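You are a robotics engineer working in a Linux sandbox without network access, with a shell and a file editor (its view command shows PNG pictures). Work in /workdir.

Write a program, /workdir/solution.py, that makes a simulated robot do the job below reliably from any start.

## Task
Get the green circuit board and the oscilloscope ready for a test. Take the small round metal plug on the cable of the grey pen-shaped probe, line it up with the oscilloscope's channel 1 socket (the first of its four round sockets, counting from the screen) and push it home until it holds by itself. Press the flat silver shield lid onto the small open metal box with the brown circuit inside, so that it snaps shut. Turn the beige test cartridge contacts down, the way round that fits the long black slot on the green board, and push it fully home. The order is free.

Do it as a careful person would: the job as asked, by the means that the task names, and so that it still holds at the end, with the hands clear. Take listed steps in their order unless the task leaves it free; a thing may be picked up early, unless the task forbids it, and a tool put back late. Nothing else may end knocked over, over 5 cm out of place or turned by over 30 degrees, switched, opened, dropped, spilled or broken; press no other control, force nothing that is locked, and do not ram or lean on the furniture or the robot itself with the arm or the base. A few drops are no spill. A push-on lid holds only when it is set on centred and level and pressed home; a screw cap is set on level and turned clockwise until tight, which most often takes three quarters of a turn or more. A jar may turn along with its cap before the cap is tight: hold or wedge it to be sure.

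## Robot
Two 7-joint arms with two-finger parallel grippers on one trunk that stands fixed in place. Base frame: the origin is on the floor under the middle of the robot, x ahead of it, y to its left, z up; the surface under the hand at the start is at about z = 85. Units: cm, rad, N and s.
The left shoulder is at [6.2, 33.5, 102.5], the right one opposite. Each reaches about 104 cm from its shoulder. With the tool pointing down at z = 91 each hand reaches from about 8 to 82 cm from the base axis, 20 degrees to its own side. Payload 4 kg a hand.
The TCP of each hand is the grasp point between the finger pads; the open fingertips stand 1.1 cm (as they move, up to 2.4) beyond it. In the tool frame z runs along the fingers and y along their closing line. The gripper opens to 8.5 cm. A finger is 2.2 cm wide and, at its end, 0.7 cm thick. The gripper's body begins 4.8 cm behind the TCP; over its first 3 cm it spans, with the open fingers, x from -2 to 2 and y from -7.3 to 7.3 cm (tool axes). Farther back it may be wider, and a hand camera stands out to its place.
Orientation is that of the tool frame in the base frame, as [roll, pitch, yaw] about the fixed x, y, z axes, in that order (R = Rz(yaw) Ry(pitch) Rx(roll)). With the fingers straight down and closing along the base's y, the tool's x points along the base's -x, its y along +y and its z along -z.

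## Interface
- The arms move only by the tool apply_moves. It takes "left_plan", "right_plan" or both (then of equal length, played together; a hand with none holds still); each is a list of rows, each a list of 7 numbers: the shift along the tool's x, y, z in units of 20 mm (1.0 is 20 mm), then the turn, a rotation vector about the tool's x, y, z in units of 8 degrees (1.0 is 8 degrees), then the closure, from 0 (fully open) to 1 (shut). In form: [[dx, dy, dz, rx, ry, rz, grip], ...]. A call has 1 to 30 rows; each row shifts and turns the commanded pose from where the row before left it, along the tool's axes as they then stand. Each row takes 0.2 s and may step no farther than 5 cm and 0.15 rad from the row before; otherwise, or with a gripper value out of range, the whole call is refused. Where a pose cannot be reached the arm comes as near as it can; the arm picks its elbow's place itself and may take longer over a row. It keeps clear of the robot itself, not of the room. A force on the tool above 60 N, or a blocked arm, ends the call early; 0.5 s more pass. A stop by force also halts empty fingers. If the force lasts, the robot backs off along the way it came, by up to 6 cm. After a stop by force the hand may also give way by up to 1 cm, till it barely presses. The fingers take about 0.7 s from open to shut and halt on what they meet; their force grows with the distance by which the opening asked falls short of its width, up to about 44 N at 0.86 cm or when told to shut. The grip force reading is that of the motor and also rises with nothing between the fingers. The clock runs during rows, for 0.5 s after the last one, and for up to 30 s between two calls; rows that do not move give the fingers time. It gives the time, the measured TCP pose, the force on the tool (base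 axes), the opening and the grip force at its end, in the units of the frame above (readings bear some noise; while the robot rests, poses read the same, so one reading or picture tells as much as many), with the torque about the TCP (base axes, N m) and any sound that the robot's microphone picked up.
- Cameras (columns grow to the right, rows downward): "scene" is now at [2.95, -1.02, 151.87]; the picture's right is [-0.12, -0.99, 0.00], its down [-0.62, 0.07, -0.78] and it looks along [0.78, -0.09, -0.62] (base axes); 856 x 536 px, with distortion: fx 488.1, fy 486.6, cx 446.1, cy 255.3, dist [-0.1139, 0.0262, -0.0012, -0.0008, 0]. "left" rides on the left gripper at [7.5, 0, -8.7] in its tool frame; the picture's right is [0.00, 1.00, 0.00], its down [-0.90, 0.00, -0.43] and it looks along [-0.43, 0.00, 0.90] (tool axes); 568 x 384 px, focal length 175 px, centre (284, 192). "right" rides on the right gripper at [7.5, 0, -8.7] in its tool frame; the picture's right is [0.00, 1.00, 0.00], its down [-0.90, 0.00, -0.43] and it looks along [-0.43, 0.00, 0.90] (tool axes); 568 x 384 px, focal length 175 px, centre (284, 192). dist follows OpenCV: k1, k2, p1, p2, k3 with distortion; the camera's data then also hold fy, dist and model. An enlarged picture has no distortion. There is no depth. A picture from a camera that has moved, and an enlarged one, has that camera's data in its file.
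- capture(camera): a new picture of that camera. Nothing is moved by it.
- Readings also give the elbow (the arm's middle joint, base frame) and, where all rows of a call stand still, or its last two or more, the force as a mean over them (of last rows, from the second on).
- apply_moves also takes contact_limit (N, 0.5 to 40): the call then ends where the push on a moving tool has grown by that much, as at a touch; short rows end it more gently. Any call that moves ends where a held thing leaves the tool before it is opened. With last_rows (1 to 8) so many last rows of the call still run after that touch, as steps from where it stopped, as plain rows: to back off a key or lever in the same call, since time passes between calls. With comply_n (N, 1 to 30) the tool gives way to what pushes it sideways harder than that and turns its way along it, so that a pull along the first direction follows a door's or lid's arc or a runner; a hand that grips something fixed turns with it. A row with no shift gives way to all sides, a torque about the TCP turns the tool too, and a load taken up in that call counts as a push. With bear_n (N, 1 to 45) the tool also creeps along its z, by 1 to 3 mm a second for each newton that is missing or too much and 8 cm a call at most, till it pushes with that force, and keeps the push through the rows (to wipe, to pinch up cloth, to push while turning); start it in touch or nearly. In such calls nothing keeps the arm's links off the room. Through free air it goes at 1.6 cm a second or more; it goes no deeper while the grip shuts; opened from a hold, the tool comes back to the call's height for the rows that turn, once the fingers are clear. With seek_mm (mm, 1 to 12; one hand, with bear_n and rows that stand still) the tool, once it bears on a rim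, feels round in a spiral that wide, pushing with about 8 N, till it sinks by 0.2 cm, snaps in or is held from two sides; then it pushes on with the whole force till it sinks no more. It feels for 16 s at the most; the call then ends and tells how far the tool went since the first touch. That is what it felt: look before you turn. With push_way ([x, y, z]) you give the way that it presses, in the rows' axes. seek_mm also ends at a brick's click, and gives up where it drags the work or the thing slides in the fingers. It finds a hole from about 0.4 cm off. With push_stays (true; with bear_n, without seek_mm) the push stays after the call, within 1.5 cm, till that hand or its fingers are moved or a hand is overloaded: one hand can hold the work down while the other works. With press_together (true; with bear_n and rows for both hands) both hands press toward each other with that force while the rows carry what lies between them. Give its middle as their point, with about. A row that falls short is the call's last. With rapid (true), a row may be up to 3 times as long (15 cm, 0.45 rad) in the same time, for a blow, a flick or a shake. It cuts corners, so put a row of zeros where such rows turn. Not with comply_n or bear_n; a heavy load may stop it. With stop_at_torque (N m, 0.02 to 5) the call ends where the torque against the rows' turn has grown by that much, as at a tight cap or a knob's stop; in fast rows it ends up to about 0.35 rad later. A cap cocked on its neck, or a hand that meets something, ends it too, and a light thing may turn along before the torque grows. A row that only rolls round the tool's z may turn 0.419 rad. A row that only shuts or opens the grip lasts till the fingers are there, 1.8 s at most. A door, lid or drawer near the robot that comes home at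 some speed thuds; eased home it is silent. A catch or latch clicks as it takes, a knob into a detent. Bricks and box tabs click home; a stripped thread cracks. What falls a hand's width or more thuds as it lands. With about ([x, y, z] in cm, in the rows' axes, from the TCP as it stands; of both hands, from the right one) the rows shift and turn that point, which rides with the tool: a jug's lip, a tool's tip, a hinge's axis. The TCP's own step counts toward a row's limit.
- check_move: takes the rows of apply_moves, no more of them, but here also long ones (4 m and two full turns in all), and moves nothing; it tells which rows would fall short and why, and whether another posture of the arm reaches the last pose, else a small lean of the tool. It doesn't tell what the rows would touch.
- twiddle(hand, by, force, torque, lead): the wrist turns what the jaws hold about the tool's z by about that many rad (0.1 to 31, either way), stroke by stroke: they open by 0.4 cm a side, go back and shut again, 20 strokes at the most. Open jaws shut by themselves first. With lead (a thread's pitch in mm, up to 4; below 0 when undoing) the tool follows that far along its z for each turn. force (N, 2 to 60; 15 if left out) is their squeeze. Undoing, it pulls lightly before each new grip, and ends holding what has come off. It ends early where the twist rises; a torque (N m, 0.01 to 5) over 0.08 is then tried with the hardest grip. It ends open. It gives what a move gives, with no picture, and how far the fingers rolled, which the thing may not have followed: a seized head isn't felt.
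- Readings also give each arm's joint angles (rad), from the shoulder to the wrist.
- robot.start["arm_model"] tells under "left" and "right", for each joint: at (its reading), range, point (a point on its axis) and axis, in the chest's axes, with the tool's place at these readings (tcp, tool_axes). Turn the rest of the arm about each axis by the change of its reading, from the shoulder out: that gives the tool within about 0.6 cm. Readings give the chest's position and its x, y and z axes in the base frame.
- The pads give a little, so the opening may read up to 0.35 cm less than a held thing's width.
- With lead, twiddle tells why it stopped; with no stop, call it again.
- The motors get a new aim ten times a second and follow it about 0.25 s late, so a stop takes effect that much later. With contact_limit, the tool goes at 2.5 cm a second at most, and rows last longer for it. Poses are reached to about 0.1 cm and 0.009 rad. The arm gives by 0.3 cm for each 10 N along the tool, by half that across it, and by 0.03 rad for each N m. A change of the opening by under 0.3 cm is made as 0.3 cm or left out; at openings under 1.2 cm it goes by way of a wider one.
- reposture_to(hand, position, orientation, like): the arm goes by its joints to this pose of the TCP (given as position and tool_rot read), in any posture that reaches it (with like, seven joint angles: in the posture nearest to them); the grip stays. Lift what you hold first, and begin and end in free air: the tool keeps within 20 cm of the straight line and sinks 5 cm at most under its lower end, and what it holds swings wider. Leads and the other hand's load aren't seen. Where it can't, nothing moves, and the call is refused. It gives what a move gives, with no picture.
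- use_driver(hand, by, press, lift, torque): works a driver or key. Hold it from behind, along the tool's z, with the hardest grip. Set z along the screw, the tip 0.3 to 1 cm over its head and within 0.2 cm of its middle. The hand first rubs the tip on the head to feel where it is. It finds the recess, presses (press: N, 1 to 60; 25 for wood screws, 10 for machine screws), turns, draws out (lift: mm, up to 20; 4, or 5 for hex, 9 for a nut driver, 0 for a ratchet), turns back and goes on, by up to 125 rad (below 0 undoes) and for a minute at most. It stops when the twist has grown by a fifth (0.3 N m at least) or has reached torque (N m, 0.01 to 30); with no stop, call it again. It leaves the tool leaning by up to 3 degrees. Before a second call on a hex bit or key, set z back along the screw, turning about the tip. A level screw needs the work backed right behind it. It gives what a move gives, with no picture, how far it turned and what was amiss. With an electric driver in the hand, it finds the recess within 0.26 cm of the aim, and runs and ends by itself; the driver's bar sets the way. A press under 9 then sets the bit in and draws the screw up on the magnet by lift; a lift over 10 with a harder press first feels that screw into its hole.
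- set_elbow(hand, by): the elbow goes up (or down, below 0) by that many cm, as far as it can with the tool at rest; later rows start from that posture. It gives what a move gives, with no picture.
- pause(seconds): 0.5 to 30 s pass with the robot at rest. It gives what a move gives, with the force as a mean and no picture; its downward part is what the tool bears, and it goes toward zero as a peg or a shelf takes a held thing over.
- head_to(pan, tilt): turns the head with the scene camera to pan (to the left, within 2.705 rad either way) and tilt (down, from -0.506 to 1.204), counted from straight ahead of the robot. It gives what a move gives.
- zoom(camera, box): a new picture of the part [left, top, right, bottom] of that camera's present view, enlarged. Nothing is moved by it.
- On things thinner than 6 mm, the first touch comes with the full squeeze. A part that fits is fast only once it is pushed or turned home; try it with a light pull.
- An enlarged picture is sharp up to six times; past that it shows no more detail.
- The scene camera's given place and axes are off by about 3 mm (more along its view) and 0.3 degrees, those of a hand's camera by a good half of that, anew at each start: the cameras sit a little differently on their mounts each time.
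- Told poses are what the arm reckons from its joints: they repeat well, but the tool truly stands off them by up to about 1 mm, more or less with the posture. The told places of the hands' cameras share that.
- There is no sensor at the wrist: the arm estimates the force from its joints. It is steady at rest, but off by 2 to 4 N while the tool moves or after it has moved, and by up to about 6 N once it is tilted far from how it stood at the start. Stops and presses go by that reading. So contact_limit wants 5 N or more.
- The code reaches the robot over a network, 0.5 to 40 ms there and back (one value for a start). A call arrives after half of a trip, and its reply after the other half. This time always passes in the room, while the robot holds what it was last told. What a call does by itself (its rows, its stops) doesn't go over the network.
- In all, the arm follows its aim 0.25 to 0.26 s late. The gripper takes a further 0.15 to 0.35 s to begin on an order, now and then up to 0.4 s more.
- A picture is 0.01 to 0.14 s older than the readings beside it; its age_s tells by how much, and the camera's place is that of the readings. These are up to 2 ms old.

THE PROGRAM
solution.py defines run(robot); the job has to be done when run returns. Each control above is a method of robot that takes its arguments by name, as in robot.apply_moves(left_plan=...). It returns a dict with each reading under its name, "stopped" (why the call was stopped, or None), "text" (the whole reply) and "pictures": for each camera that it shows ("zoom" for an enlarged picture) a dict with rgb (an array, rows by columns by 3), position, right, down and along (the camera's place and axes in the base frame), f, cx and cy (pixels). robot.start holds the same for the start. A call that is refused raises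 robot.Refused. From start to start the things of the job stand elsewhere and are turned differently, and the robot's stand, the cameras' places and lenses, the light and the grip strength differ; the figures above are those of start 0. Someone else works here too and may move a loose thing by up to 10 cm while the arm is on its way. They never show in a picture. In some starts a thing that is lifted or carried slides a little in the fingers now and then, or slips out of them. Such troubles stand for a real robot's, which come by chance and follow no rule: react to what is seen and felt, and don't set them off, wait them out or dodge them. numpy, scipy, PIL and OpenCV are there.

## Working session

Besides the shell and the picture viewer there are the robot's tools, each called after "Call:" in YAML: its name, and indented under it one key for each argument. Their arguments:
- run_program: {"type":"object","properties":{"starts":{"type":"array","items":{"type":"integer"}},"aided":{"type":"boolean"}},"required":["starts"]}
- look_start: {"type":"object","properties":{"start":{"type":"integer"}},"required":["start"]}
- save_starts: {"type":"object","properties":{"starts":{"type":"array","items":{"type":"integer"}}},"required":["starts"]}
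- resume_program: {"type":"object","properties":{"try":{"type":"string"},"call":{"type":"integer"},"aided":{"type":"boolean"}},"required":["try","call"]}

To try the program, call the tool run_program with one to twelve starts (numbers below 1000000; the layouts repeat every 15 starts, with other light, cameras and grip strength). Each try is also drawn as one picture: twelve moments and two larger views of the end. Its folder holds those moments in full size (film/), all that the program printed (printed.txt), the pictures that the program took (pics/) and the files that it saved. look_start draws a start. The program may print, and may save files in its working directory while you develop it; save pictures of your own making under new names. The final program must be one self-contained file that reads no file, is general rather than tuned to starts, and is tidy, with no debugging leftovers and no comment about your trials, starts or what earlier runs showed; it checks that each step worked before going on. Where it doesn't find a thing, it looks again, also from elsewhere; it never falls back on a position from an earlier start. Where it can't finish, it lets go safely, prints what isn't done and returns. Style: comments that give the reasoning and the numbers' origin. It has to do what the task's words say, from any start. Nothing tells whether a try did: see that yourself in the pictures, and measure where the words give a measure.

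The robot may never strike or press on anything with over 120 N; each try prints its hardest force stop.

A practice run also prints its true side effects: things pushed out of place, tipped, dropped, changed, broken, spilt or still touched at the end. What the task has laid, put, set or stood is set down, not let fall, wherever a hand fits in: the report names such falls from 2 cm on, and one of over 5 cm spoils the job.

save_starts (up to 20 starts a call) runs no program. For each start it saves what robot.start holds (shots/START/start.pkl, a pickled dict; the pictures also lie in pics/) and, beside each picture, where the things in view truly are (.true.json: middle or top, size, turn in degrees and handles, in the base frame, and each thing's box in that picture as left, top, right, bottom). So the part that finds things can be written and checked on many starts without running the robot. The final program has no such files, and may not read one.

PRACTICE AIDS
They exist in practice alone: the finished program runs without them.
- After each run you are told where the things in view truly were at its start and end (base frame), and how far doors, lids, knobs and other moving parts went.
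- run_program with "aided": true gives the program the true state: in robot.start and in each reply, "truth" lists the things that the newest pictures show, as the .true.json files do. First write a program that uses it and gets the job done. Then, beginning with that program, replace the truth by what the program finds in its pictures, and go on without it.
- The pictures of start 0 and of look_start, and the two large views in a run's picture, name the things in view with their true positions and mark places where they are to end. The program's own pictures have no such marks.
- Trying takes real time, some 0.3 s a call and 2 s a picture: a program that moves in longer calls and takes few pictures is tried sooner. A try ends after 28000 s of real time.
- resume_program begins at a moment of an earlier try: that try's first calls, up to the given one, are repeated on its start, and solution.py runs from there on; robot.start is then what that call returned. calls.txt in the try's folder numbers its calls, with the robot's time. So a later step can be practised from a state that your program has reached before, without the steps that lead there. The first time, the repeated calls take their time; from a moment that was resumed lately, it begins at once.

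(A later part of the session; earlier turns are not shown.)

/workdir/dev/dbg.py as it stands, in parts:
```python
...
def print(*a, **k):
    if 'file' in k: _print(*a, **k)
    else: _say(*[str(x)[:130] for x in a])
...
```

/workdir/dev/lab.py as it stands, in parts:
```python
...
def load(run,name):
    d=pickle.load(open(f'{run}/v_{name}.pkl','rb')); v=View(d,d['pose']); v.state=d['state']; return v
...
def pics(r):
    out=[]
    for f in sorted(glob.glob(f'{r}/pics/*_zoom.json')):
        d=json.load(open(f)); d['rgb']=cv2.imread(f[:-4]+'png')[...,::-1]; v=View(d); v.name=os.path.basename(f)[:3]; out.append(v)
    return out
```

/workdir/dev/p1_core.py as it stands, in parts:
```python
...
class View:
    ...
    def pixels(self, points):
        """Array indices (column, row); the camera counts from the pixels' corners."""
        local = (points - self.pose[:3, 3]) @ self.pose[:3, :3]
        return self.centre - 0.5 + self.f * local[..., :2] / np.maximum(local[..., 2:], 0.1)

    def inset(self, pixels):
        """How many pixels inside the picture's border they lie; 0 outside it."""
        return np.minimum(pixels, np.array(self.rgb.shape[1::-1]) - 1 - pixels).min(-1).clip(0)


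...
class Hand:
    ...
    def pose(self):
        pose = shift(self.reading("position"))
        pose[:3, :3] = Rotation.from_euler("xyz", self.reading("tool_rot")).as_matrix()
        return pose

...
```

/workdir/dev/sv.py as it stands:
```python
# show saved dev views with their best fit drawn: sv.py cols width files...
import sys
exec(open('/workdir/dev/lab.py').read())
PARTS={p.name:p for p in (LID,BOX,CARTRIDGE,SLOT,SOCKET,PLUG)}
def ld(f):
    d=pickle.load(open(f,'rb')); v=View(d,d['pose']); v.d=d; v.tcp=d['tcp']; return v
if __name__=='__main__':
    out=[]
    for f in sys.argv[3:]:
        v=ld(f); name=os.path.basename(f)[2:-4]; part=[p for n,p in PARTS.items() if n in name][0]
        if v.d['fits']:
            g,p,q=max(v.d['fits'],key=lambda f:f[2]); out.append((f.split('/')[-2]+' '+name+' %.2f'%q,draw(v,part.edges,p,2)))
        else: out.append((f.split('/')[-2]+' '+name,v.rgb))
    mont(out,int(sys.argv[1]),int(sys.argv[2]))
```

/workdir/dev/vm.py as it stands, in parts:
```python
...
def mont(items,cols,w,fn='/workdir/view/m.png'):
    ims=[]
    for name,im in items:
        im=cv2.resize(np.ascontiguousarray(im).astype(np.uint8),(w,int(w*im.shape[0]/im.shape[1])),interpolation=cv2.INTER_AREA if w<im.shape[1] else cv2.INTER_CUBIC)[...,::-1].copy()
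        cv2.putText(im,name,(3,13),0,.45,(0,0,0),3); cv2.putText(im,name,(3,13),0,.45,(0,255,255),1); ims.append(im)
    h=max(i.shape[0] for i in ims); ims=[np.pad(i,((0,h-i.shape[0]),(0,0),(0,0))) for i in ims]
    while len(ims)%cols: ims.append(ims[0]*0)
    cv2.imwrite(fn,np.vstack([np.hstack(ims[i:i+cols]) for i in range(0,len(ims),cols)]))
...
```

```bash
cd /workdir/runs; cat > /workdir/dev/h9.py <<'E'
exec(open('/workdir/dev/sv.py').read().split("if __name__")[0])
out=[]
for f in ('66/v_07','69/v_09','69/v_10','70/v_08','70/v_13','63/v_10'):
    v=ld(glob.glob('024_start'+f+'*')[0]); out.append((f,v.rgb.astype(np.uint8)))
for r,at,k in (('024_start66',(58,30.5),1),('024_start69',(60.4,-1.4),1),('024_start70',(56.5,-42),1),('024_start71',(58,-16.3),1),('024_start72',(69,6),1),('024_start68',(51,-5),1)):
    tiles=[v for v in pics(r) if v.pose[2,3]>140][6*k:6*k+6]
    v=max(tiles,key=lambda v:v.inset(v.pixels(np.r_[at,86.5]))); c=v.pixels(np.r_[at,86.5]).astype(int)
    sl=np.s_[max(c[1]-90,0):c[1]+90,max(c[0]-135,0):c[0]+135]
    out+=[(r,v.rgb[sl].astype(np.uint8))]
mont(out,3,620)
d=pickle.load(open('/workdir/shots/0/start.pkl','rb'))
for h in ('left','right'):
    m=d['arm_model'][h]
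    print(h,m if h=='right' else '')
E
python3 /workdir/dev/h9.py; grep -h "out of reach" 024_start68/log.txt | head -3; sed -n 88,93p 024_start68/calls.txt | cut -c1-200
```

```text
88 127.2 s apply_moves
89 127.2 s zoom
90 128.4 s apply_moves
91 131.7 s apply_moves
92 133.5 s apply_moves
93 134.6 s apply_movesbash:  6351 Killed                     python3 /workdir/dev/h9.py
```

View /workdir/view/m.png

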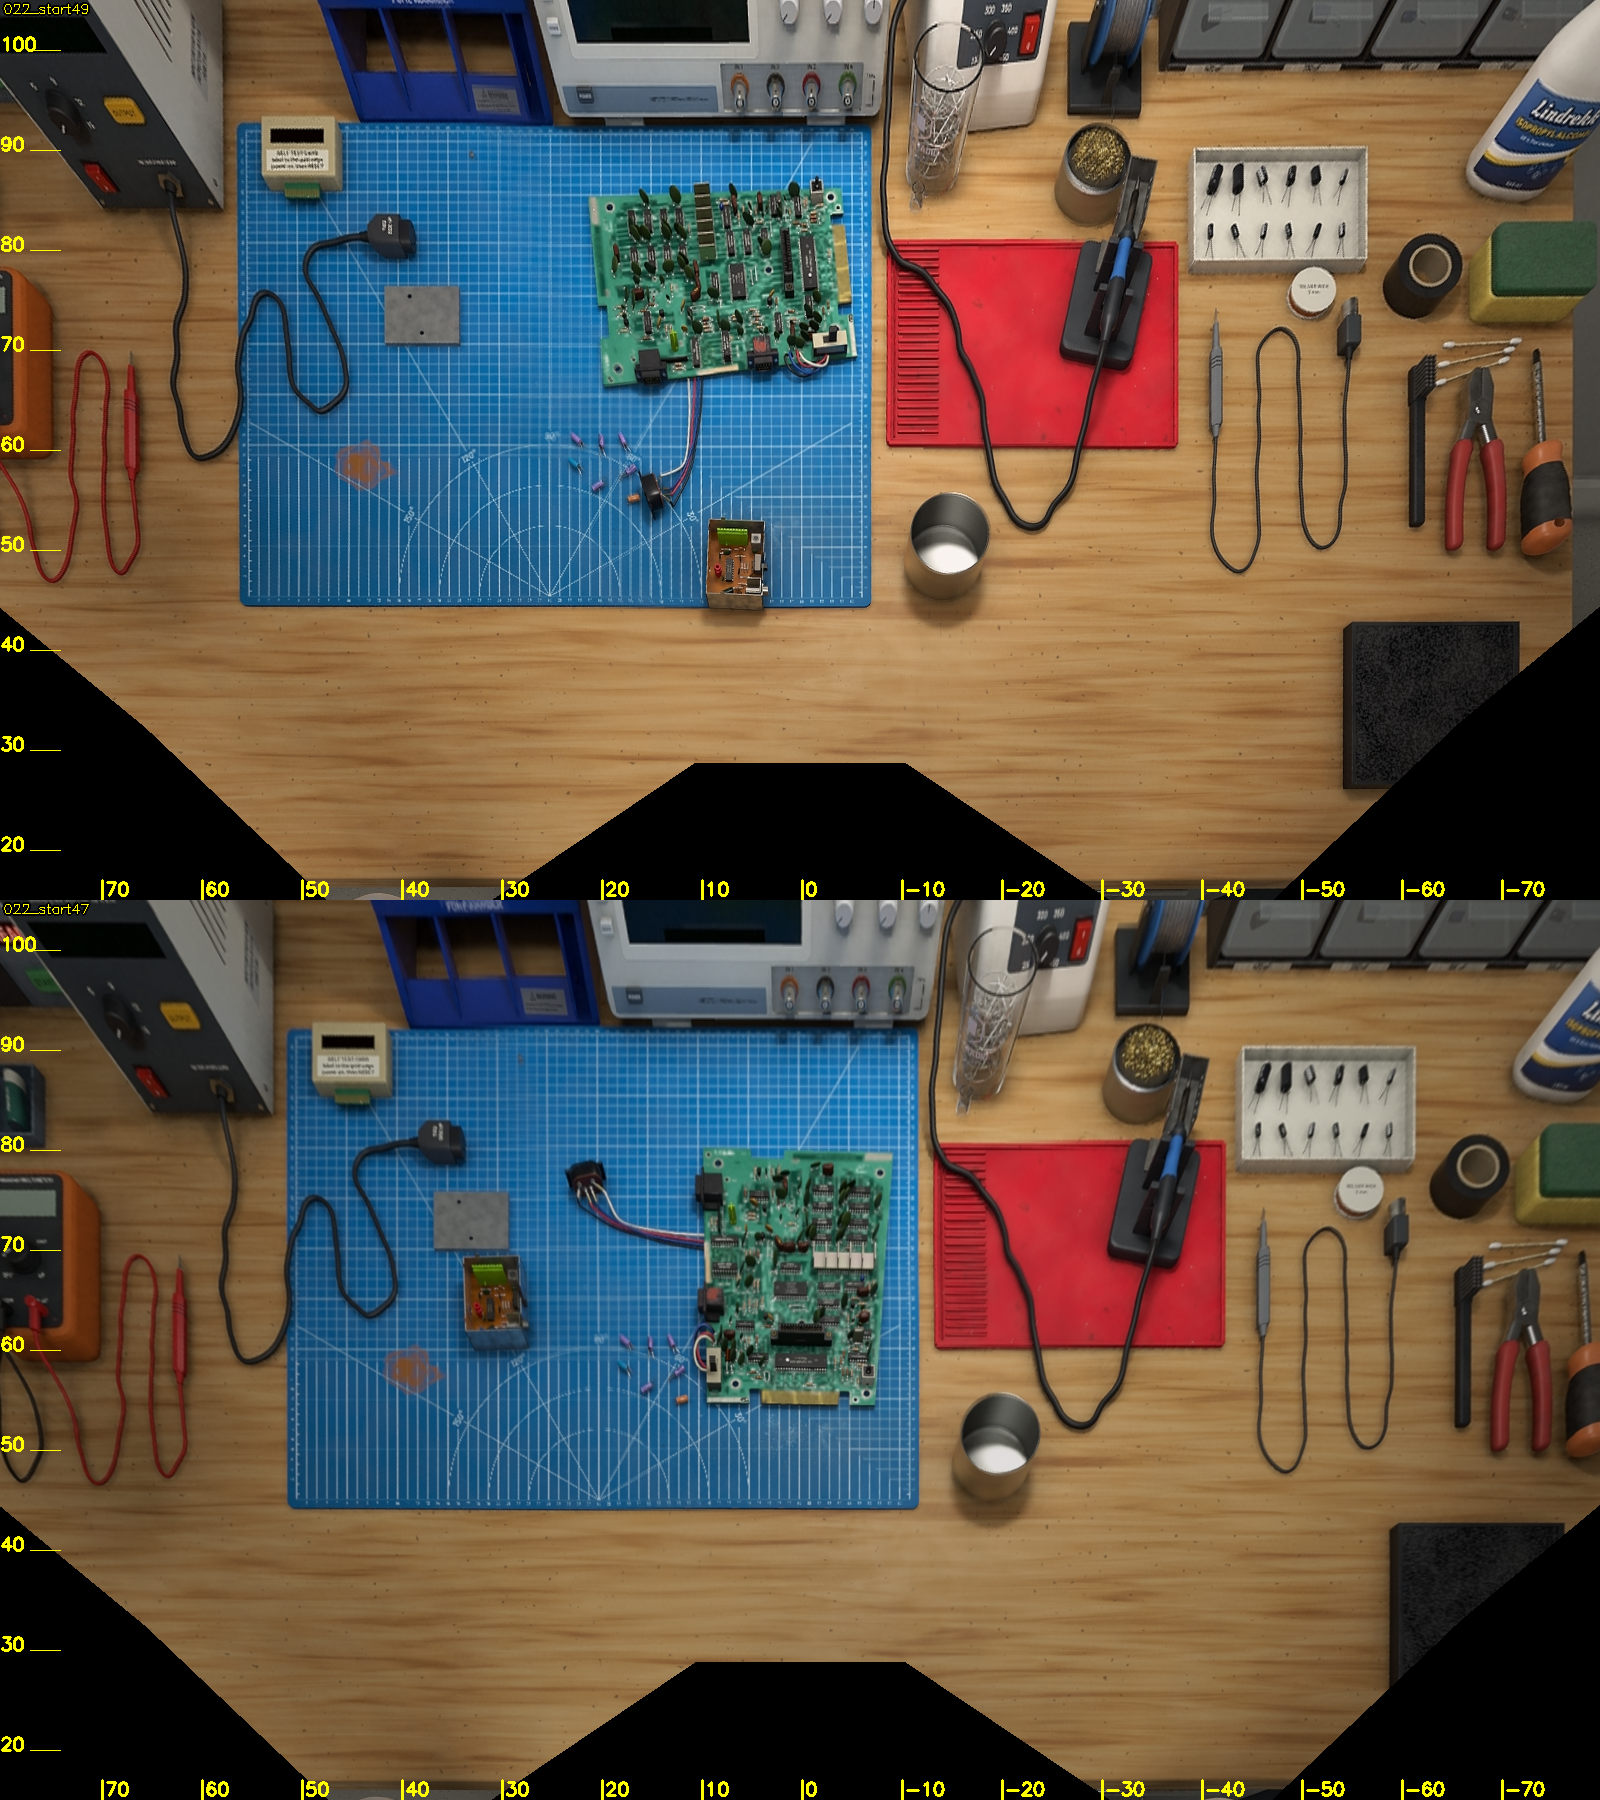

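```bash
cd /workdir; wc -l dev/p1_core.py dev/p2_vision.py dev/p3_job.py dev/dbg.py dev/inj.py; cat dev/mk.sh; cat dev/p1_core.py
```

```text
  274 dev/p1_core.py
  332 dev/p2_vision.py
  571 dev/p3_job.py
  111 dev/dbg.py
   33 dev/inj.py
 1321 total
#!/bin/sh
cd /workdir
if [ "$1" = final ]; then cat dev/p0_head.py dev/p1_core.py dev/p2_vision.py dev/p3_job.py > solution.py
else cat dev/p1_core.py dev/p2_vision.py dev/p3_job.py dev/dbg.py $@ > solution.py; fi
python3 -c "import ast;ast.parse(open('solution.py').read())" && wc -l solution.py
import contextlib
import itertools
import re

import cv2
import numpy as np
from scipy.ndimage import gaussian_filter1d, map_coordinates
from scipy.optimize import least_squares
from scipy.spatial.transform import Rotation

# ---------------------------------------------------------------------------
# Geometry. A pose is a 4 x 4 matrix; lengths are in cm, angles in degrees.
# ---------------------------------------------------------------------------

X, Y, Z = np.eye(3)
TABLE = 85.0   # the bench top, from the robot's description
MAT = 85.2     # the top of the cutting mat that lies on it
inv = np.linalg.inv
norm = np.linalg.norm


def shift(*by):
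    pose = np.eye(4)
    pose[:3, 3] = np.hstack(by)
    return pose


def turn(vector):
    pose = np.eye(4)
    pose[:3, :3] = cv2.Rodrigues(np.radians(np.asarray(vector, float)))[0]
    return pose


def axes(x, z):
    pose = np.eye(4)
    pose[:3, :3] = np.c_[x, np.cross(z, x), z]
    return pose


def place(pose):
    return pose[:3, 3].copy()


def carried(pose, points):
    return np.asarray(points, float) @ pose[:3, :3].T + pose[:3, 3]


def turn_between(a, b):
    """The rotation vector from pose a to pose b, in the axes of a."""
    return np.degrees(Rotation.from_matrix(a[:3, :3].T @ b[:3, :3]).as_rotvec())


def heading(vector):
    return np.degrees(np.arctan2(vector[1], vector[0]))


def wrapped(angle):
    return (angle + 180) % 360 - 180


def tool(yaw=0.0, tilt=0.0):
    """Fingers down, the camera on the side `yaw`, then leaning toward that side."""
    return turn(yaw * Z) @ axes(X, -Z) @ turn(tilt * Y)


# ---------------------------------------------------------------------------
# Pictures
# ---------------------------------------------------------------------------

class View:
    """An undistorted picture with the pose of its camera (right, down, along)."""

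    def __init__(self, picture, pose=None):
        if pose is None:
            pose = shift(picture["position"])
            pose[:3, :3] = np.c_[picture["right"], picture["down"], picture["along"]]
        self.pose = pose
        self.rgb = np.asarray(picture["rgb"], np.float32)
        self.hsv = cv2.cvtColor(cv2.GaussianBlur(self.rgb, (0, 0), 0.7) / 255, cv2.COLOR_RGB2HSV).clip(0, (360, 1, 1))
        self.f = picture["f"]
        self.centre = np.array([picture["cx"], picture["cy"]], float)

    def depth(self, points):
        return (points - self.pose[:3, 3]) @ self.pose[:3, 2]

    def pixels(self, points):
        """Array indices (column, row); the camera counts from the pixels' corners."""
        local = (points - self.pose[:3, 3]) @ self.pose[:3, :3]
        return self.centre - 0.5 + self.f * local[..., :2] / np.maximum(local[..., 2:], 0.1)

    def inset(self, pixels):
        """How many pixels inside the picture's border they lie; 0 outside it."""
        return np.minimum(pixels, np.array(self.rgb.shape[1::-1]) - 1 - pixels).min(-1).clip(0)


# ---------------------------------------------------------------------------
# The robot
# ---------------------------------------------------------------------------

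OPEN = 8.53                          # the opening that the open gripper reads
HAND_PICTURE = np.array([568, 384])  # the hand cameras, from the description
HAND_FOCAL = 175.0
HAND_CAMERA = shift(7.5, 0, -8.7) @ turn(-25.51 * Y) @ axes(Y, Z)
WRIST = 30.95                        # from the TCP back to the wrist's joint (arm model)
ARM = 73.4                           # from the shoulder to that joint, stretched


class Trouble(Exception):
    """A step did not go as it should."""


def fingertips(opening):
    """How far the tips stand beyond the TCP: they swing on 5.7 cm links."""
    return 1.15 + 5.26 * (np.sqrt(1 - (0.659 - (OPEN - opening) / 11.43) ** 2) - 0.752)


class Hand:
    """One arm. Rows count from the commanded pose, which `aim` keeps track of."""

    def __init__(self, rig, name, side):
        self.rig, self.name, self.side = rig, name, side
        self.shoulder = np.array([6.2, 33.5 * side, 102.5])
        self.camera = HAND_CAMERA
        self.aim = self.pose
        self.closure = 0.0
        self.load = None      # the part that it holds,
        self.grip = None      # that part's pose in the tool's frame,
        self.slipped = False  # and whether the robot has felt it leave

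    def reading(self, what):
        return self.rig.readings[f"{self.name}_{what}"]

    @property
    def pose(self):
        pose = shift(self.reading("position"))
        pose[:3, :3] = Rotation.from_euler("xyz", self.reading("tool_rot")).as_matrix()
        return pose

    @property
    def force(self):
        return np.array(self.reading("wrist_force"))

    @property
    def width(self):
        """How wide the load is between the pads."""
        return self.load.size[abs(self.grip[1, :3]).argmax()]

    def swing_and_yaw(self, pose):
        """Split an orientation into a lean from straight down and a yaw.

        The last joint is mid-range when the camera faces away from the shoulder
        and ends short of half a turn either way, so the yaw counts from there.
        """
        axis = np.cross(-Z, pose[:3, 2])
        swing = axis / max(norm(axis), 1e-9) * np.degrees(np.arctan2(norm(axis), -pose[2, 2]))
        outward = heading(place(pose) - self.shoulder)
        twist = wrapped(heading((turn(-swing) @ pose)[:3, 0]) - outward)
        return swing, outward + twist, twist

    def stretch(self, pose):
        return norm(carried(pose, -WRIST * Z) - self.shoulder)

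    def strain(self, pose):
        """Under 1 where the arm has the pose well in reach, and less in the middle."""
        return max(abs(self.stretch(pose) - 50) / (ARM - 0.5 - 50), abs(self.swing_and_yaw(pose)[2]) / 175)

    def first_in_reach(self, choices, pose_for=np.asarray):
        """The first choice whose pose leaves the arm some room, else the least strained."""
        return min(choices, key=lambda choice: max(self.strain(pose_for(choice)), 0.93))

    def rows_to(self, goal, step):
        """Rows along a straight line that never wind the wrist past its end."""
        start, end = (np.hstack([*self.swing_and_yaw(pose)[:2], place(pose)])
                      for pose in (self.aim, goal))

        def path(count):
            mixes = np.linspace(start, end, count + 1)
            return [shift(mix[4:]) @ turn(mix[:3]) @ tool(mix[3]) for mix in mixes]

        trial = path(10)
        angle = 10 * max(norm(turn_between(a, b)) for a, b in zip(trial, trial[1:]))
        # 7.5 degrees a row keeps under the limit of 0.15 rad.
        poses = path(int(max(norm(end[4:] - start[4:]) / step, angle / 7.5)) + 1)
        return [[*place(inv(a) @ b) / 2, *turn_between(a, b) / 8, self.closure]
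                for a, b in zip(poses, poses[1:])]

    def play(self, rows, **options):
        """Run the rows; tell why they were stopped, or None."""
        for first in range(0, len(rows), 30):
            plan = {f"{self.name}_plan": np.array(rows[first:first + 30], float).tolist()}
            stopped = self.rig.call("apply_moves", **plan, **options)["stopped"]
            if stopped:
                self.aim = self.pose
                self.slipped |= "left the tool" in stopped
                return stopped
        return None

    def rest(self, count=1):
        return [[0, 0, 0, 0, 0, 0, self.closure]] * count

    def push_to(self, goal, step=0.2, **options):
        """Command a pose that the tool may not get to, as when it presses."""
        rows = self.rows_to(goal, step) + self.rest()
        self.aim = goal
        return self.play(rows, **options)

    def move(self, goal, step=4.0, **options):
        """Move through free air.

        What is left between the aim and the tool is partly the joints' friction
        (under 1 mm) and partly an error in the tracked aim, so the aim takes over
        most of it, and all of a gap that friction cannot explain.
        """
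        stopped = self.push_to(goal, step, **options)
        gap, twist = place(inv(self.aim) @ self.pose), turn_between(self.aim, self.pose)
        share = 0.6 if norm(gap) < 0.25 else 1.0
        self.aim = self.aim @ shift(share * gap) @ turn(share * twist)
        return stopped

    def open_to(self, opening):
        self.closure = float(np.clip(1 - opening / OPEN, 0, 1))
        self.play(self.rest())

    def look(self, points, margin):
        """An enlarged picture that holds some points, with `margin` cm round them."""
        pose = self.pose @ self.camera
        local = carried(inv(pose), points)
        scale = HAND_FOCAL / np.maximum(local[:, 2:], 1)
        low, high = ((local[:, :2] - margin) * scale).min(0), ((local[:, :2] + margin) * scale).max(0)
        half = HAND_PICTURE / 2 * np.clip(max((high - low) / HAND_PICTURE), 1 / 6, 1)
        centre = np.clip((HAND_PICTURE + low + high) / 2, half, HAND_PICTURE - half)
        return View(self.rig.zoom(self.name, centre, half), pose)

    def look_at(self, outline, pose, margin):
        """An enlarged picture of the edges that show on a part."""
        pieces = np.array(outline(place(inv(pose) @ self.pose @ self.camera)), float)
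        return self.look(carried(pose, pieces[:, :3]), margin)


class Rig:
    """The robot with its latest readings."""

    def __init__(self, robot):
        self.robot = robot
        self.readings = robot.start
        self.snapped = False   # a catch snaps as it takes, and pops as it lets go
        head = robot.start["pictures"]["scene"]
        self.head_place = np.array(head["position"])
        self.head_centre = np.array([head["cx"], head["cy"]])
        self.head_half = np.array(head["rgb"].shape[1::-1]) / 2
        self.head_focal = head["f"]
        self.left, self.right = Hand(self, "left", 1), Hand(self, "right", -1)

    def call(self, control, **arguments):
        try:
            self.readings = getattr(self.robot, control)(**arguments)
        except self.robot.Refused as refusal:
            raise Trouble(f"a call was refused: {refusal}") from refusal
        for sounds in re.findall(r"heard:(.*)", self.readings["text"]):
            for sound in re.findall(r"snap|click|pop", sounds):
                self.snapped = sound != "pop"
        return self.readings

    def zoom(self, camera, centre, half):
        box = [int(round(value)) for value in (*(centre - half), *(centre + half))]
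        return self.robot.zoom(camera=camera, box=box)["pictures"]["zoom"]

    def look(self, point, span):
        """Turn the head to a point; an enlarged picture about `span` cm high."""
        way = point - self.head_place
        self.call("head_to", pan=float(np.arctan2(way[1], way[0])),
                  tilt=float(min(np.arctan2(-way[2], norm(way[:2])), 1.2)))
        half = self.head_half * np.clip(self.head_focal * span / 2 / norm(way) / self.head_half[1], 1 / 6, 0.85)
        return View(self.zoom("scene", self.head_centre, half))
```

```bash
cd /workdir; cat dev/p2_vision.py
```

```text
# ---------------------------------------------------------------------------
# Measuring: a part's edges are fitted to a picture
# ---------------------------------------------------------------------------
# An edge is a list of short pieces. A piece holds its middle, half its run, the
# side on which its colour mix is higher, that mix of red, green and blue, and
# whether it is a thin bright line instead of a step. ANY takes whatever contrast.

LIGHT, DARK = np.full(3, 1 / 3), np.full(3, -1 / 3)
RED, BLUE, WARM, GREEN, ANY = (1, 0, 0), (0, 0, 1), (1, 0, -1), (-1, 1, 0), (0, 0, 0)


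def edge(start, end, higher, mix, thin=False, piece=0.4):
    start, end = np.array(start, float), np.array(end, float)
    count = max(1, round(norm(end - start) / piece))
    half = (end - start) / count / 2
    return [[*(start + (2 * i + 1) * half), *half, *higher, *mix, thin] for i in range(count)]


def rectangle(centre, size, sign, mix, thin=False, corner=0.2):
    """A level rectangle without its corners; sign 1 where the inside is higher."""
    pieces = []
    for out, along in ((X, Y), (-X, Y), (Y, X), (-Y, X)):
        middle = np.array(centre) + out * np.r_[size, 0] / 2
        run = along * (np.r_[size, 0] / 2 - corner)
        pieces += edge(middle - run, middle + run, -sign * out, mix, thin)
    return pieces


def circle(centre, radius, sign, mix, thin=False, plane=(X, Y), angles=range(0, 360, 45)):
    pieces = []
    for angle in np.radians(angles):
        out = np.cos(angle) * plane[0] + np.sin(angle) * plane[1]
        along = np.cos(angle) * plane[1] - np.sin(angle) * plane[0]
        pieces.append([*(centre + radius * out), *(0.15 * radius * along), *(-sign * out), *mix, thin])
    return pieces


def rod(eye, start, end, radius, sign, mix, facing=(), taper=0.0, piece=0.4):
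    """The two outlines of a round rod, or those whose normals lean every way of `facing`."""
    along = (end - start) / norm(end - start)
    toward = np.cross(np.cross(along, eye - start), along)
    cosine = min(radius / norm(toward), 1)
    toward /= norm(toward)
    pieces = []
    for side in (1, -1):
        out = cosine * toward + side * np.sqrt(1 - cosine ** 2) * np.cross(along, toward)
        if all(out @ way > 0 for way in facing):
            pieces += edge(start + radius * out, end + (radius - taper) * out, -sign * out, mix, piece=piece)
    return pieces


def block(eye, size, radius, lengths):
    """The outline of a block whose edges are rounded, so each is a quarter of a rod.

    `lengths` are those of the pieces along x, y and z.
    """
    core = np.array(size) / 2 - radius
    pieces = []
    for along, piece in zip((X, Y, Z), lengths):
        first = np.roll(along, 1)
        for facing in itertools.product((first, -first), (np.roll(first, 1), -np.roll(first, 1))):
            middle = sum(facing) * core
            pieces += rod(eye, middle - along * core, middle + along * core, radius, 1, ANY, facing, piece=piece)
    return pieces


def trace(view, pose, pieces, reach):
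    """Look across each piece, up to `reach` cm, for its edge.

    Gives the pieces' normals in the picture, the places found and their contrast.
    """
    middles = carried(pose, pieces[:, :3])
    at = view.pixels(middles)
    run = view.pixels(carried(pose, pieces[:, :3] + pieces[:, 3:6])) - at
    higher = view.pixels(carried(pose, pieces[:, :3] + 0.01 * pieces[:, 6:9])) - at
    normal = run[:, ::-1] * [1, -1] / norm(run, axis=1, keepdims=True)
    normal *= np.sign((normal * higher).sum(1, keepdims=True))
    reach = max(reach * view.f / view.depth(middles).mean(), 2.0)
    across = np.arange(-int(2 * reach) - 10, int(2 * reach) + 11) / 2
    grid = (at[:, None, None] + across[:, None, None] * normal[:, None, None]
            + np.linspace(-1, 1, 9)[:, None] * run[:, None, None])
    colours = np.stack([map_coordinates(view.rgb[..., c], grid.T[::-1], order=1, mode="nearest").T.mean(2)
                        for c in range(3)], -1)
    slope = 2 * gaussian_filter1d(colours, 2.0, axis=1, order=1)
    crest = -5 * gaussian_filter1d(colours, 2.5, axis=1, order=2)
    mix = pieces[:, None, 9:12]
    answer = (np.where(pieces[:, 12, None, None] > 0, crest, slope) * mix).sum(2)
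    answer = np.where(mix.any(2), answer, norm(slope, axis=2) / 1.7)
    peaks = (answer >= np.roll(answer, 1, 1)) & (answer > np.roll(answer, -1, 1)) & (abs(across) <= reach)
    best = np.where(peaks, answer * (1 - 0.6 * (across / reach) ** 2), -1).argmax(1).clip(1, len(across) - 2)
    rows = np.arange(len(pieces))
    before, top, after = (answer[rows, best + i] for i in (-1, 0, 1))
    offset = across[best] + 0.25 * (before - after) / np.minimum(before - 2 * top + after, -1e-6)
    found = peaks[rows, best] & (top > 1.5) & (view.inset(at) > 5)   # 1.5 grey levels a pixel tops the grain
    return normal[found], (at + offset[:, None] * normal)[found], found


def fit(view, outline, guess, slack, reach=0.3, frame=None):
    """The pose that lays a part's edges on the picture's, and the share that match.

    `outline` gives the edges that show from a place in the part's own frame.
    `slack` tells how far the guess may be off along and about each of its own
    axes, or those of `frame`.
    """
    frame = guess if frame is None else frame
    local = inv(frame) @ guess

    def moved(change):
        return frame @ shift(change[:3]) @ turn(change[3:]) @ local

    def misses(change):
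        points = carried(moved(change), pieces[found, :3])
        return ((view.pixels(points) - seen) * normal).sum(1) * view.depth(points) / view.f

    def costs(change):
        # Wrong edges count ever less the farther off they are.
        errors = misses(change) / (reach / 2.5)
        return np.r_[errors / np.sqrt(1 + errors ** 2), 0.3 * change / slack]

    change = np.zeros(6)
    for reach in np.geomspace(reach, 0.04, 5):
        pieces = np.array(outline(carried(inv(moved(change)), place(view.pose))), float)
        normal, seen, found = trace(view, moved(change), pieces, reach)
        change = least_squares(costs, change, x_scale=[1, 1, 1, 20, 20, 20], method="lm").x
    return moved(change), np.sum(abs(misses(change)) < 0.03) / len(pieces)


# The parts' edges. All sizes were measured from close pictures of the parts.

def finger_edges(eye):
    """The open pads against the bench, in the tool's frame."""
    pieces = []
    for side in (Y, -Y):
        face = side * OPEN / 2
        pieces += edge(face + (-1.11, 0, -2.4), face + (-1.11, 0, 0.4), -X, RED)
        pieces += edge(face + (-0.6, 0, 1.14), face + (0.6, 0, 1.14), Z, RED, piece=0.2)
        for corner, out, mix in (((1.0, 0, 0.92), Z, WARM), ((-1.11, 0, -2.59), -Z, RED)):
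            pieces += edge(face + corner + 0.05 * side, face + corner + 0.45 * side, out, mix, piece=0.1)
    return pieces


def lid_edges(eye):
    """From the middle of the top face, x along the length; two holes tell its ends apart."""
    return (rectangle((0, 0, 0), LID.size[:2], 1, RED)
            + circle((1.19, -1.8, 0), 0.2, -1, RED) + circle((0, 1.8, 0), 0.2, -1, RED))


def box_edges(eye):
    """From the middle of the bright rim, x toward the lime connector."""
    return rectangle((0, 0, 0), (7.11, 5.37), 1, LIGHT, thin=True)


def cartridge_edges(eye):
    """From the middle of the body, x away from the contacts, z out of the label."""
    if abs(eye[2]) < 3:
        # Edge-on, only the two ends and the crease between them tell where it is: many pieces there.
        crease = np.array([2.815, 3.553 * np.sign(eye[1]), 0])
        return (block(eye, CARTRIDGE.size, 0.22, (0.6, 0.6, 0.1))
                + edge(crease - 0.4 * Z, crease + 0.4 * Z, X, ANY, piece=0.08))
    pieces = block(eye, CARTRIDGE.size, 0.22, (0.4, 0.4, 0.4))
    if eye[2] > 0:   # the label's face shows
        pieces += rectangle((0.81, 0, 0.7), (1.38, 5.18), -1, LIGHT)
        pieces += rectangle((-1.5, 0, 0.7), (2.0, 6.0), 1, BLUE)
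    return pieces


def slot_edges(eye):
    """From the middle of the mouth, y along it, x away from the gold edge.

    A chip's dot and end, a hole and two wires beside it tell how far off it is.
    """
    pieces = (circle((-2.165, 1.327, -1.06), 0.157, 1, LIGHT) + circle((1.817, 0, -1.47), 0.296, -1, LIGHT)
              + edge((-2.4, -2.515, -1.06), (-1.5, -2.51, -1.06), -Y, GREEN, piece=0.3)
              + edge((3.11, -0.3, -1.35), (3.1, 0.6, -1.35), X, LIGHT, thin=True, piece=0.3)
              + edge((3.555, 0.05, -1.35), (3.53, 0.95, -1.35), X, LIGHT, thin=True, piece=0.3))
    for side in (X, -X):
        pieces += edge(0.44 * side - 2.2 * Y, 0.44 * side + 2.2 * Y, side, GREEN)
    for end in (Y, -Y):   # the ears with their brass eyelets, unless the housing hides them
        if 2.2 - eye @ end < 0.4 * eye[2]:
            rim = 2.99 * end - (1.53 if eye @ end > 3 else 0.65) * Z
            pieces += circle(2.678 * end - 0.65 * Z, 0.166, 1, RED, thin=True)
            pieces += edge(rim - 0.3 * X, rim + 0.3 * X, end, GREEN, piece=0.2)
    return pieces


def socket_edges(eye):
    """From the mouth of socket 1, x into the panel: insulators, tubes and coloured rings."""
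    pieces = []
    for mouth in np.arange(4)[:, None] * (0, -3.4, 0.046):
        pieces += circle(mouth, 0.23, 1, LIGHT, plane=(Y, Z))
        pieces += rod(eye, mouth + 0.1 * X, mouth + 0.9 * X, 0.483, 1, ANY)
        pieces += circle(mouth + 1.55 * X, 0.854, 1, ANY, plane=(Y, Z), angles=range(0, 181, 20))
    return pieces


def plug_edges(eye):
    """From the middle of the dark body, x toward the metal barrel with its groove.

    The pads hide the body's sides. The sleeve's taper tells how far off the plug is.
    """
    return (rod(eye, 1.5 * X, 2.9 * X, 0.71, 1, ANY)
            + circle(2.97 * X, 0.71, 1, ANY, plane=(Y, Z), angles=range(30, 151, 15))
            + circle(1.656 * X, 0.71, 1, DARK, thin=True, plane=(Y, Z), angles=range(45, 136, 15))
            + edge((1.345, -0.6, 0.7), (1.345, 0.6, 0.7), X, LIGHT)
            + rod(eye, -1.7 * X, -2.5 * X, 0.348, 1, DARK, taper=0.125, piece=0.2))


# ---------------------------------------------------------------------------
# Finding: a part's coloured patches are searched for in the bench's plane
# ---------------------------------------------------------------------------

def colour(hue=(0, 360), saturation=(0, 1), value=(0, 1), wanted=True):
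    """A test on an HSV picture. The ranges leave room for light and colour cast."""
    def test(hsv):
        inside = (hsv[..., 0] - hue[0]) % 360 <= hue[1] - hue[0]
        for channel, (low, high) in ((1, saturation), (2, value)):
            inside &= (low <= hsv[..., channel]) & (hsv[..., channel] <= high)
        return (inside == wanted).astype(np.float32)
    return test


def border(size, height, test):
    """Four patches just outside a level rectangle."""
    x, y = np.array(size) / 2 + 0.3
    return [(test, (side * x, 0, height), (0.5, size[1])) for side in (1, -1)] + [
        (test, (0, side * y, height), (size[0], 0.5)) for side in (1, -1)]


def search(views, patches, height, centre, reach, step, yaws, passed=()):
    """The best pose of a part that lies level at some height, and its score.

    The score is the geometric mean of how much of each patch has its colour, so
    a thing has to show them all. Places in `passed` are left out.
    """
    radius = int(max(norm(np.abs(at[:2]) + np.array(size) / 2) for _, at, size in patches) / step) + 1
    near = step * np.stack(np.mgrid[-radius:radius + 1, -radius:radius + 1], -1)
    counts = (np.array(reach) / step).astype(int) + radius
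    cells = np.array(centre)[:2] + step * np.stack(np.mgrid[-counts[0]:counts[0] + 1, -counts[1]:counts[1] + 1], -1)
    maps = []
    for test, at, _ in patches:
        points = np.dstack([cells, np.full(cells.shape[:2], height + at[2])])
        shown = weights = 0
        for view in views:
            pixels = view.pixels(points).astype(np.float32)
            blur = 0.4 * step * view.f / (view.pose[2, 3] - height + 5)
            mask = cv2.GaussianBlur(test(view.hsv), (0, 0), blur)
            weight = view.inset(pixels) ** 2   # pictures darken toward their borders
            shown = shown + weight * cv2.remap(mask, pixels, None, cv2.INTER_LINEAR)
            weights = weights + weight
        maps.append((shown / np.maximum(weights, 1)).astype(np.float32))
    cells = cells[radius:-radius, radius:-radius]
    allowed = np.all([norm(cells - spot[:2], axis=2) > 3 for spot in passed], axis=0)
    best = (-1, None)
    for yaw in yaws:
        local = near @ turn(yaw * Z)[:2, :2]
        score = 0
        for shown, (_, at, size) in zip(maps, patches):
            patch = np.clip((np.array(size) / 2 - abs(local - at[:2])) / step + 0.5, 0, 1).prod(2)
            share = cv2.matchTemplate(shown, (patch / patch.sum()).astype(np.float32), cv2.TM_CCORR)
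            score = score + np.log(np.maximum(share, 0.01)) / len(maps)
        score = np.exp(score) * allowed
        cell = np.unravel_index(score.argmax(), score.shape)
        if score[cell] > best[0]:
            best = (score[cell], shift(cells[cell], height) @ turn(yaw * Z))
    return best[::-1]


def locate(views, part, centre, reach, fallen, passed=()):
    """Search coarsely at every heading, then finely; None if nothing looks like the part.

    One that has fallen may lie on its face or on other things, which are up to
    2.2 cm high, and may look foreshortened.
    """
    found = []
    for roll, patches in ((0, part.patches), (180, fallen and part.back)):
        for height in part.height + np.array([0, 1.1, 2.2] if fallen else [0]) if patches else ():
            pose, _ = search(views, patches, height, centre, reach, 0.3, range(0, 360, 10), passed)
            yaws = heading(pose[:, 0]) + np.arange(-10, 11, 2)
            pose, score = search(views, patches, height, place(pose), (0.8, 0.8), 0.1, yaws)
            found.append((score, pose @ turn(roll * X)))
    score, pose = max(found, key=lambda f: f[0])
    return pose if score >= part.least - 0.12 * fallen else None


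class Part:
    def __init__(self, name, edges, size, height, least, patches, back=None):
        self.name, self.edges = name, edges
        self.size = size         # along the axes of its frame, if a hand is to take it
        self.height = height     # of its frame when it rests on the bench
        self.least = least       # the lowest score of its patches that counts as found
        self.patches = patches   # colour test, middle, size
        self.back = back         # its patches when it lies on its face


GREY = colour(saturation=(0, 0.27), value=(0.3, 1))
STEEL = colour(saturation=(0, 0.27), value=(0.2, 1))
COLOURED = colour(saturation=(0.27, 1))
SLATE = colour(saturation=(0, 0.25), value=(0, 0.45))
BROWN, NOT_BROWN = (colour((10, 45), (0.6, 1), (0, 0.6), wanted=w) for w in (True, False))
LACQUER, NOT_LACQUER = (colour((130, 180), (0.25, 1), (0.25, 1), wanted=w) for w in (True, False))
BENCH = colour((15, 215), (0.3, 1))   # wood or mat
BLACK = colour(value=(0, 0.22))
BEIGE = colour((28, 60), (0.2, 0.47), (0.3, 1))
SCARLET = colour((-15, 12), (0.35, 1), (0.15, 1))
LIME = colour((60, 110), (0.35, 1), (0.15, 1))
TONGUE = (colour((35, 170), (0.25, 1)), (-3.7, 0, 0.1), (1.1, 3.3))   # the cartridge's contacts

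LID = Part("lid", lid_edges, (7.36, 5.62, 0.4), 85.6, 0.8, [
    *[(STEEL, (x, y, 0), (3.5, 2.65)) for x in (-1.8, 1.8) for y in (-1.38, 1.38)],
    *border((7.5, 5.7), 0, COLOURED)])
BOX = Part("box", box_edges, None, 87.39, 0.62, [
    (BROWN, (0, 0, 0), (7.0, 5.2)), (LIME, (2.57, 0.45, -0.5), (0.45, 3.0)),
    (SCARLET, (-0.52, 1.78, -0.7), (0.7, 0.7)), *border((7.2, 5.4), 0, NOT_BROWN)])
CARTRIDGE = Part("cartridge", cartridge_edges, (5.8, 7.2, 1.4), 85.9, 0.7, [
    (BEIGE, (2.2, 0, 0.7), (1.3, 7.0)), (BLACK, (0.8, 0, 0.7), (1.4, 5.2)),
    (GREY, (-1.5, 0, 0.7), (2.0, 6.0)), TONGUE], [
    *[(BEIGE, (x, y, 0.7), (2.7, 3.4)) for x in (-1.4, 1.4) for y in (-1.75, 1.75)], TONGUE])
SLOT = Part("slot", slot_edges, None, 87.17, 0.68, [
    (NOT_LACQUER, (0, 0, -0.3), (0.9, 5.8)), (colour(value=(0, 0.5)), (0, 0, 0), (0.9, 4.4)),
    (SLATE, (-2.1, 0, -1.05), (1.5, 5.0)), (colour((35, 65), (0.25, 0.7), (0.3, 1)), (-5.25, 0, -1.5), (1.1, 7.2)),
    (LACQUER, (-3.8, 0, -1.5), (1.6, 5.0)), (LACQUER, (2.6, 0.5, -1.5), (2.0, 4.0))])
SOCKET = Part("socket", socket_edges, None, 88.25, 0.48, [
    (colour((12, 35), (0.35, 1), (0.2, 1)), (1.4, 0, 0.6), (0.5, 1.2)), (SCARLET, (1.4, -6.8, 0.7), (0.5, 1.2)),
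    (colour((70, 130), (0.2, 1)), (1.4, -10.2, 0.7), (0.5, 1.2)),
    (BLACK, (1.2, 4, 4.5), (1.0, 6.0)), (GREY, (1.2, -5, 2.2), (0.8, 10.0))])
PLUG = Part("plug", plug_edges, (2.7, 1.48, 1.48), 85.73, 0.86, [
    (SLATE, (0, 0, 0.6), (2.7, 1.4)), (colour(saturation=(0, 0.35), value=(0.3, 1)), (2.2, 0, 0.5), (1.4, 1.3)),
    (colour(value=(0, 0.3)), (-2.0, 0, 0), (1.2, 0.5)), (BENCH, (3.6, 0, 0.5), (0.7, 1.4)),
    *[(BENCH, (x, side * y, z), (length, 0.4))
      for side in (1, -1) for x, y, z, length in ((1.5, 1.2, 0.6, 3.0), (-3.8, 0.55, -0.3, 1.6))]])
```

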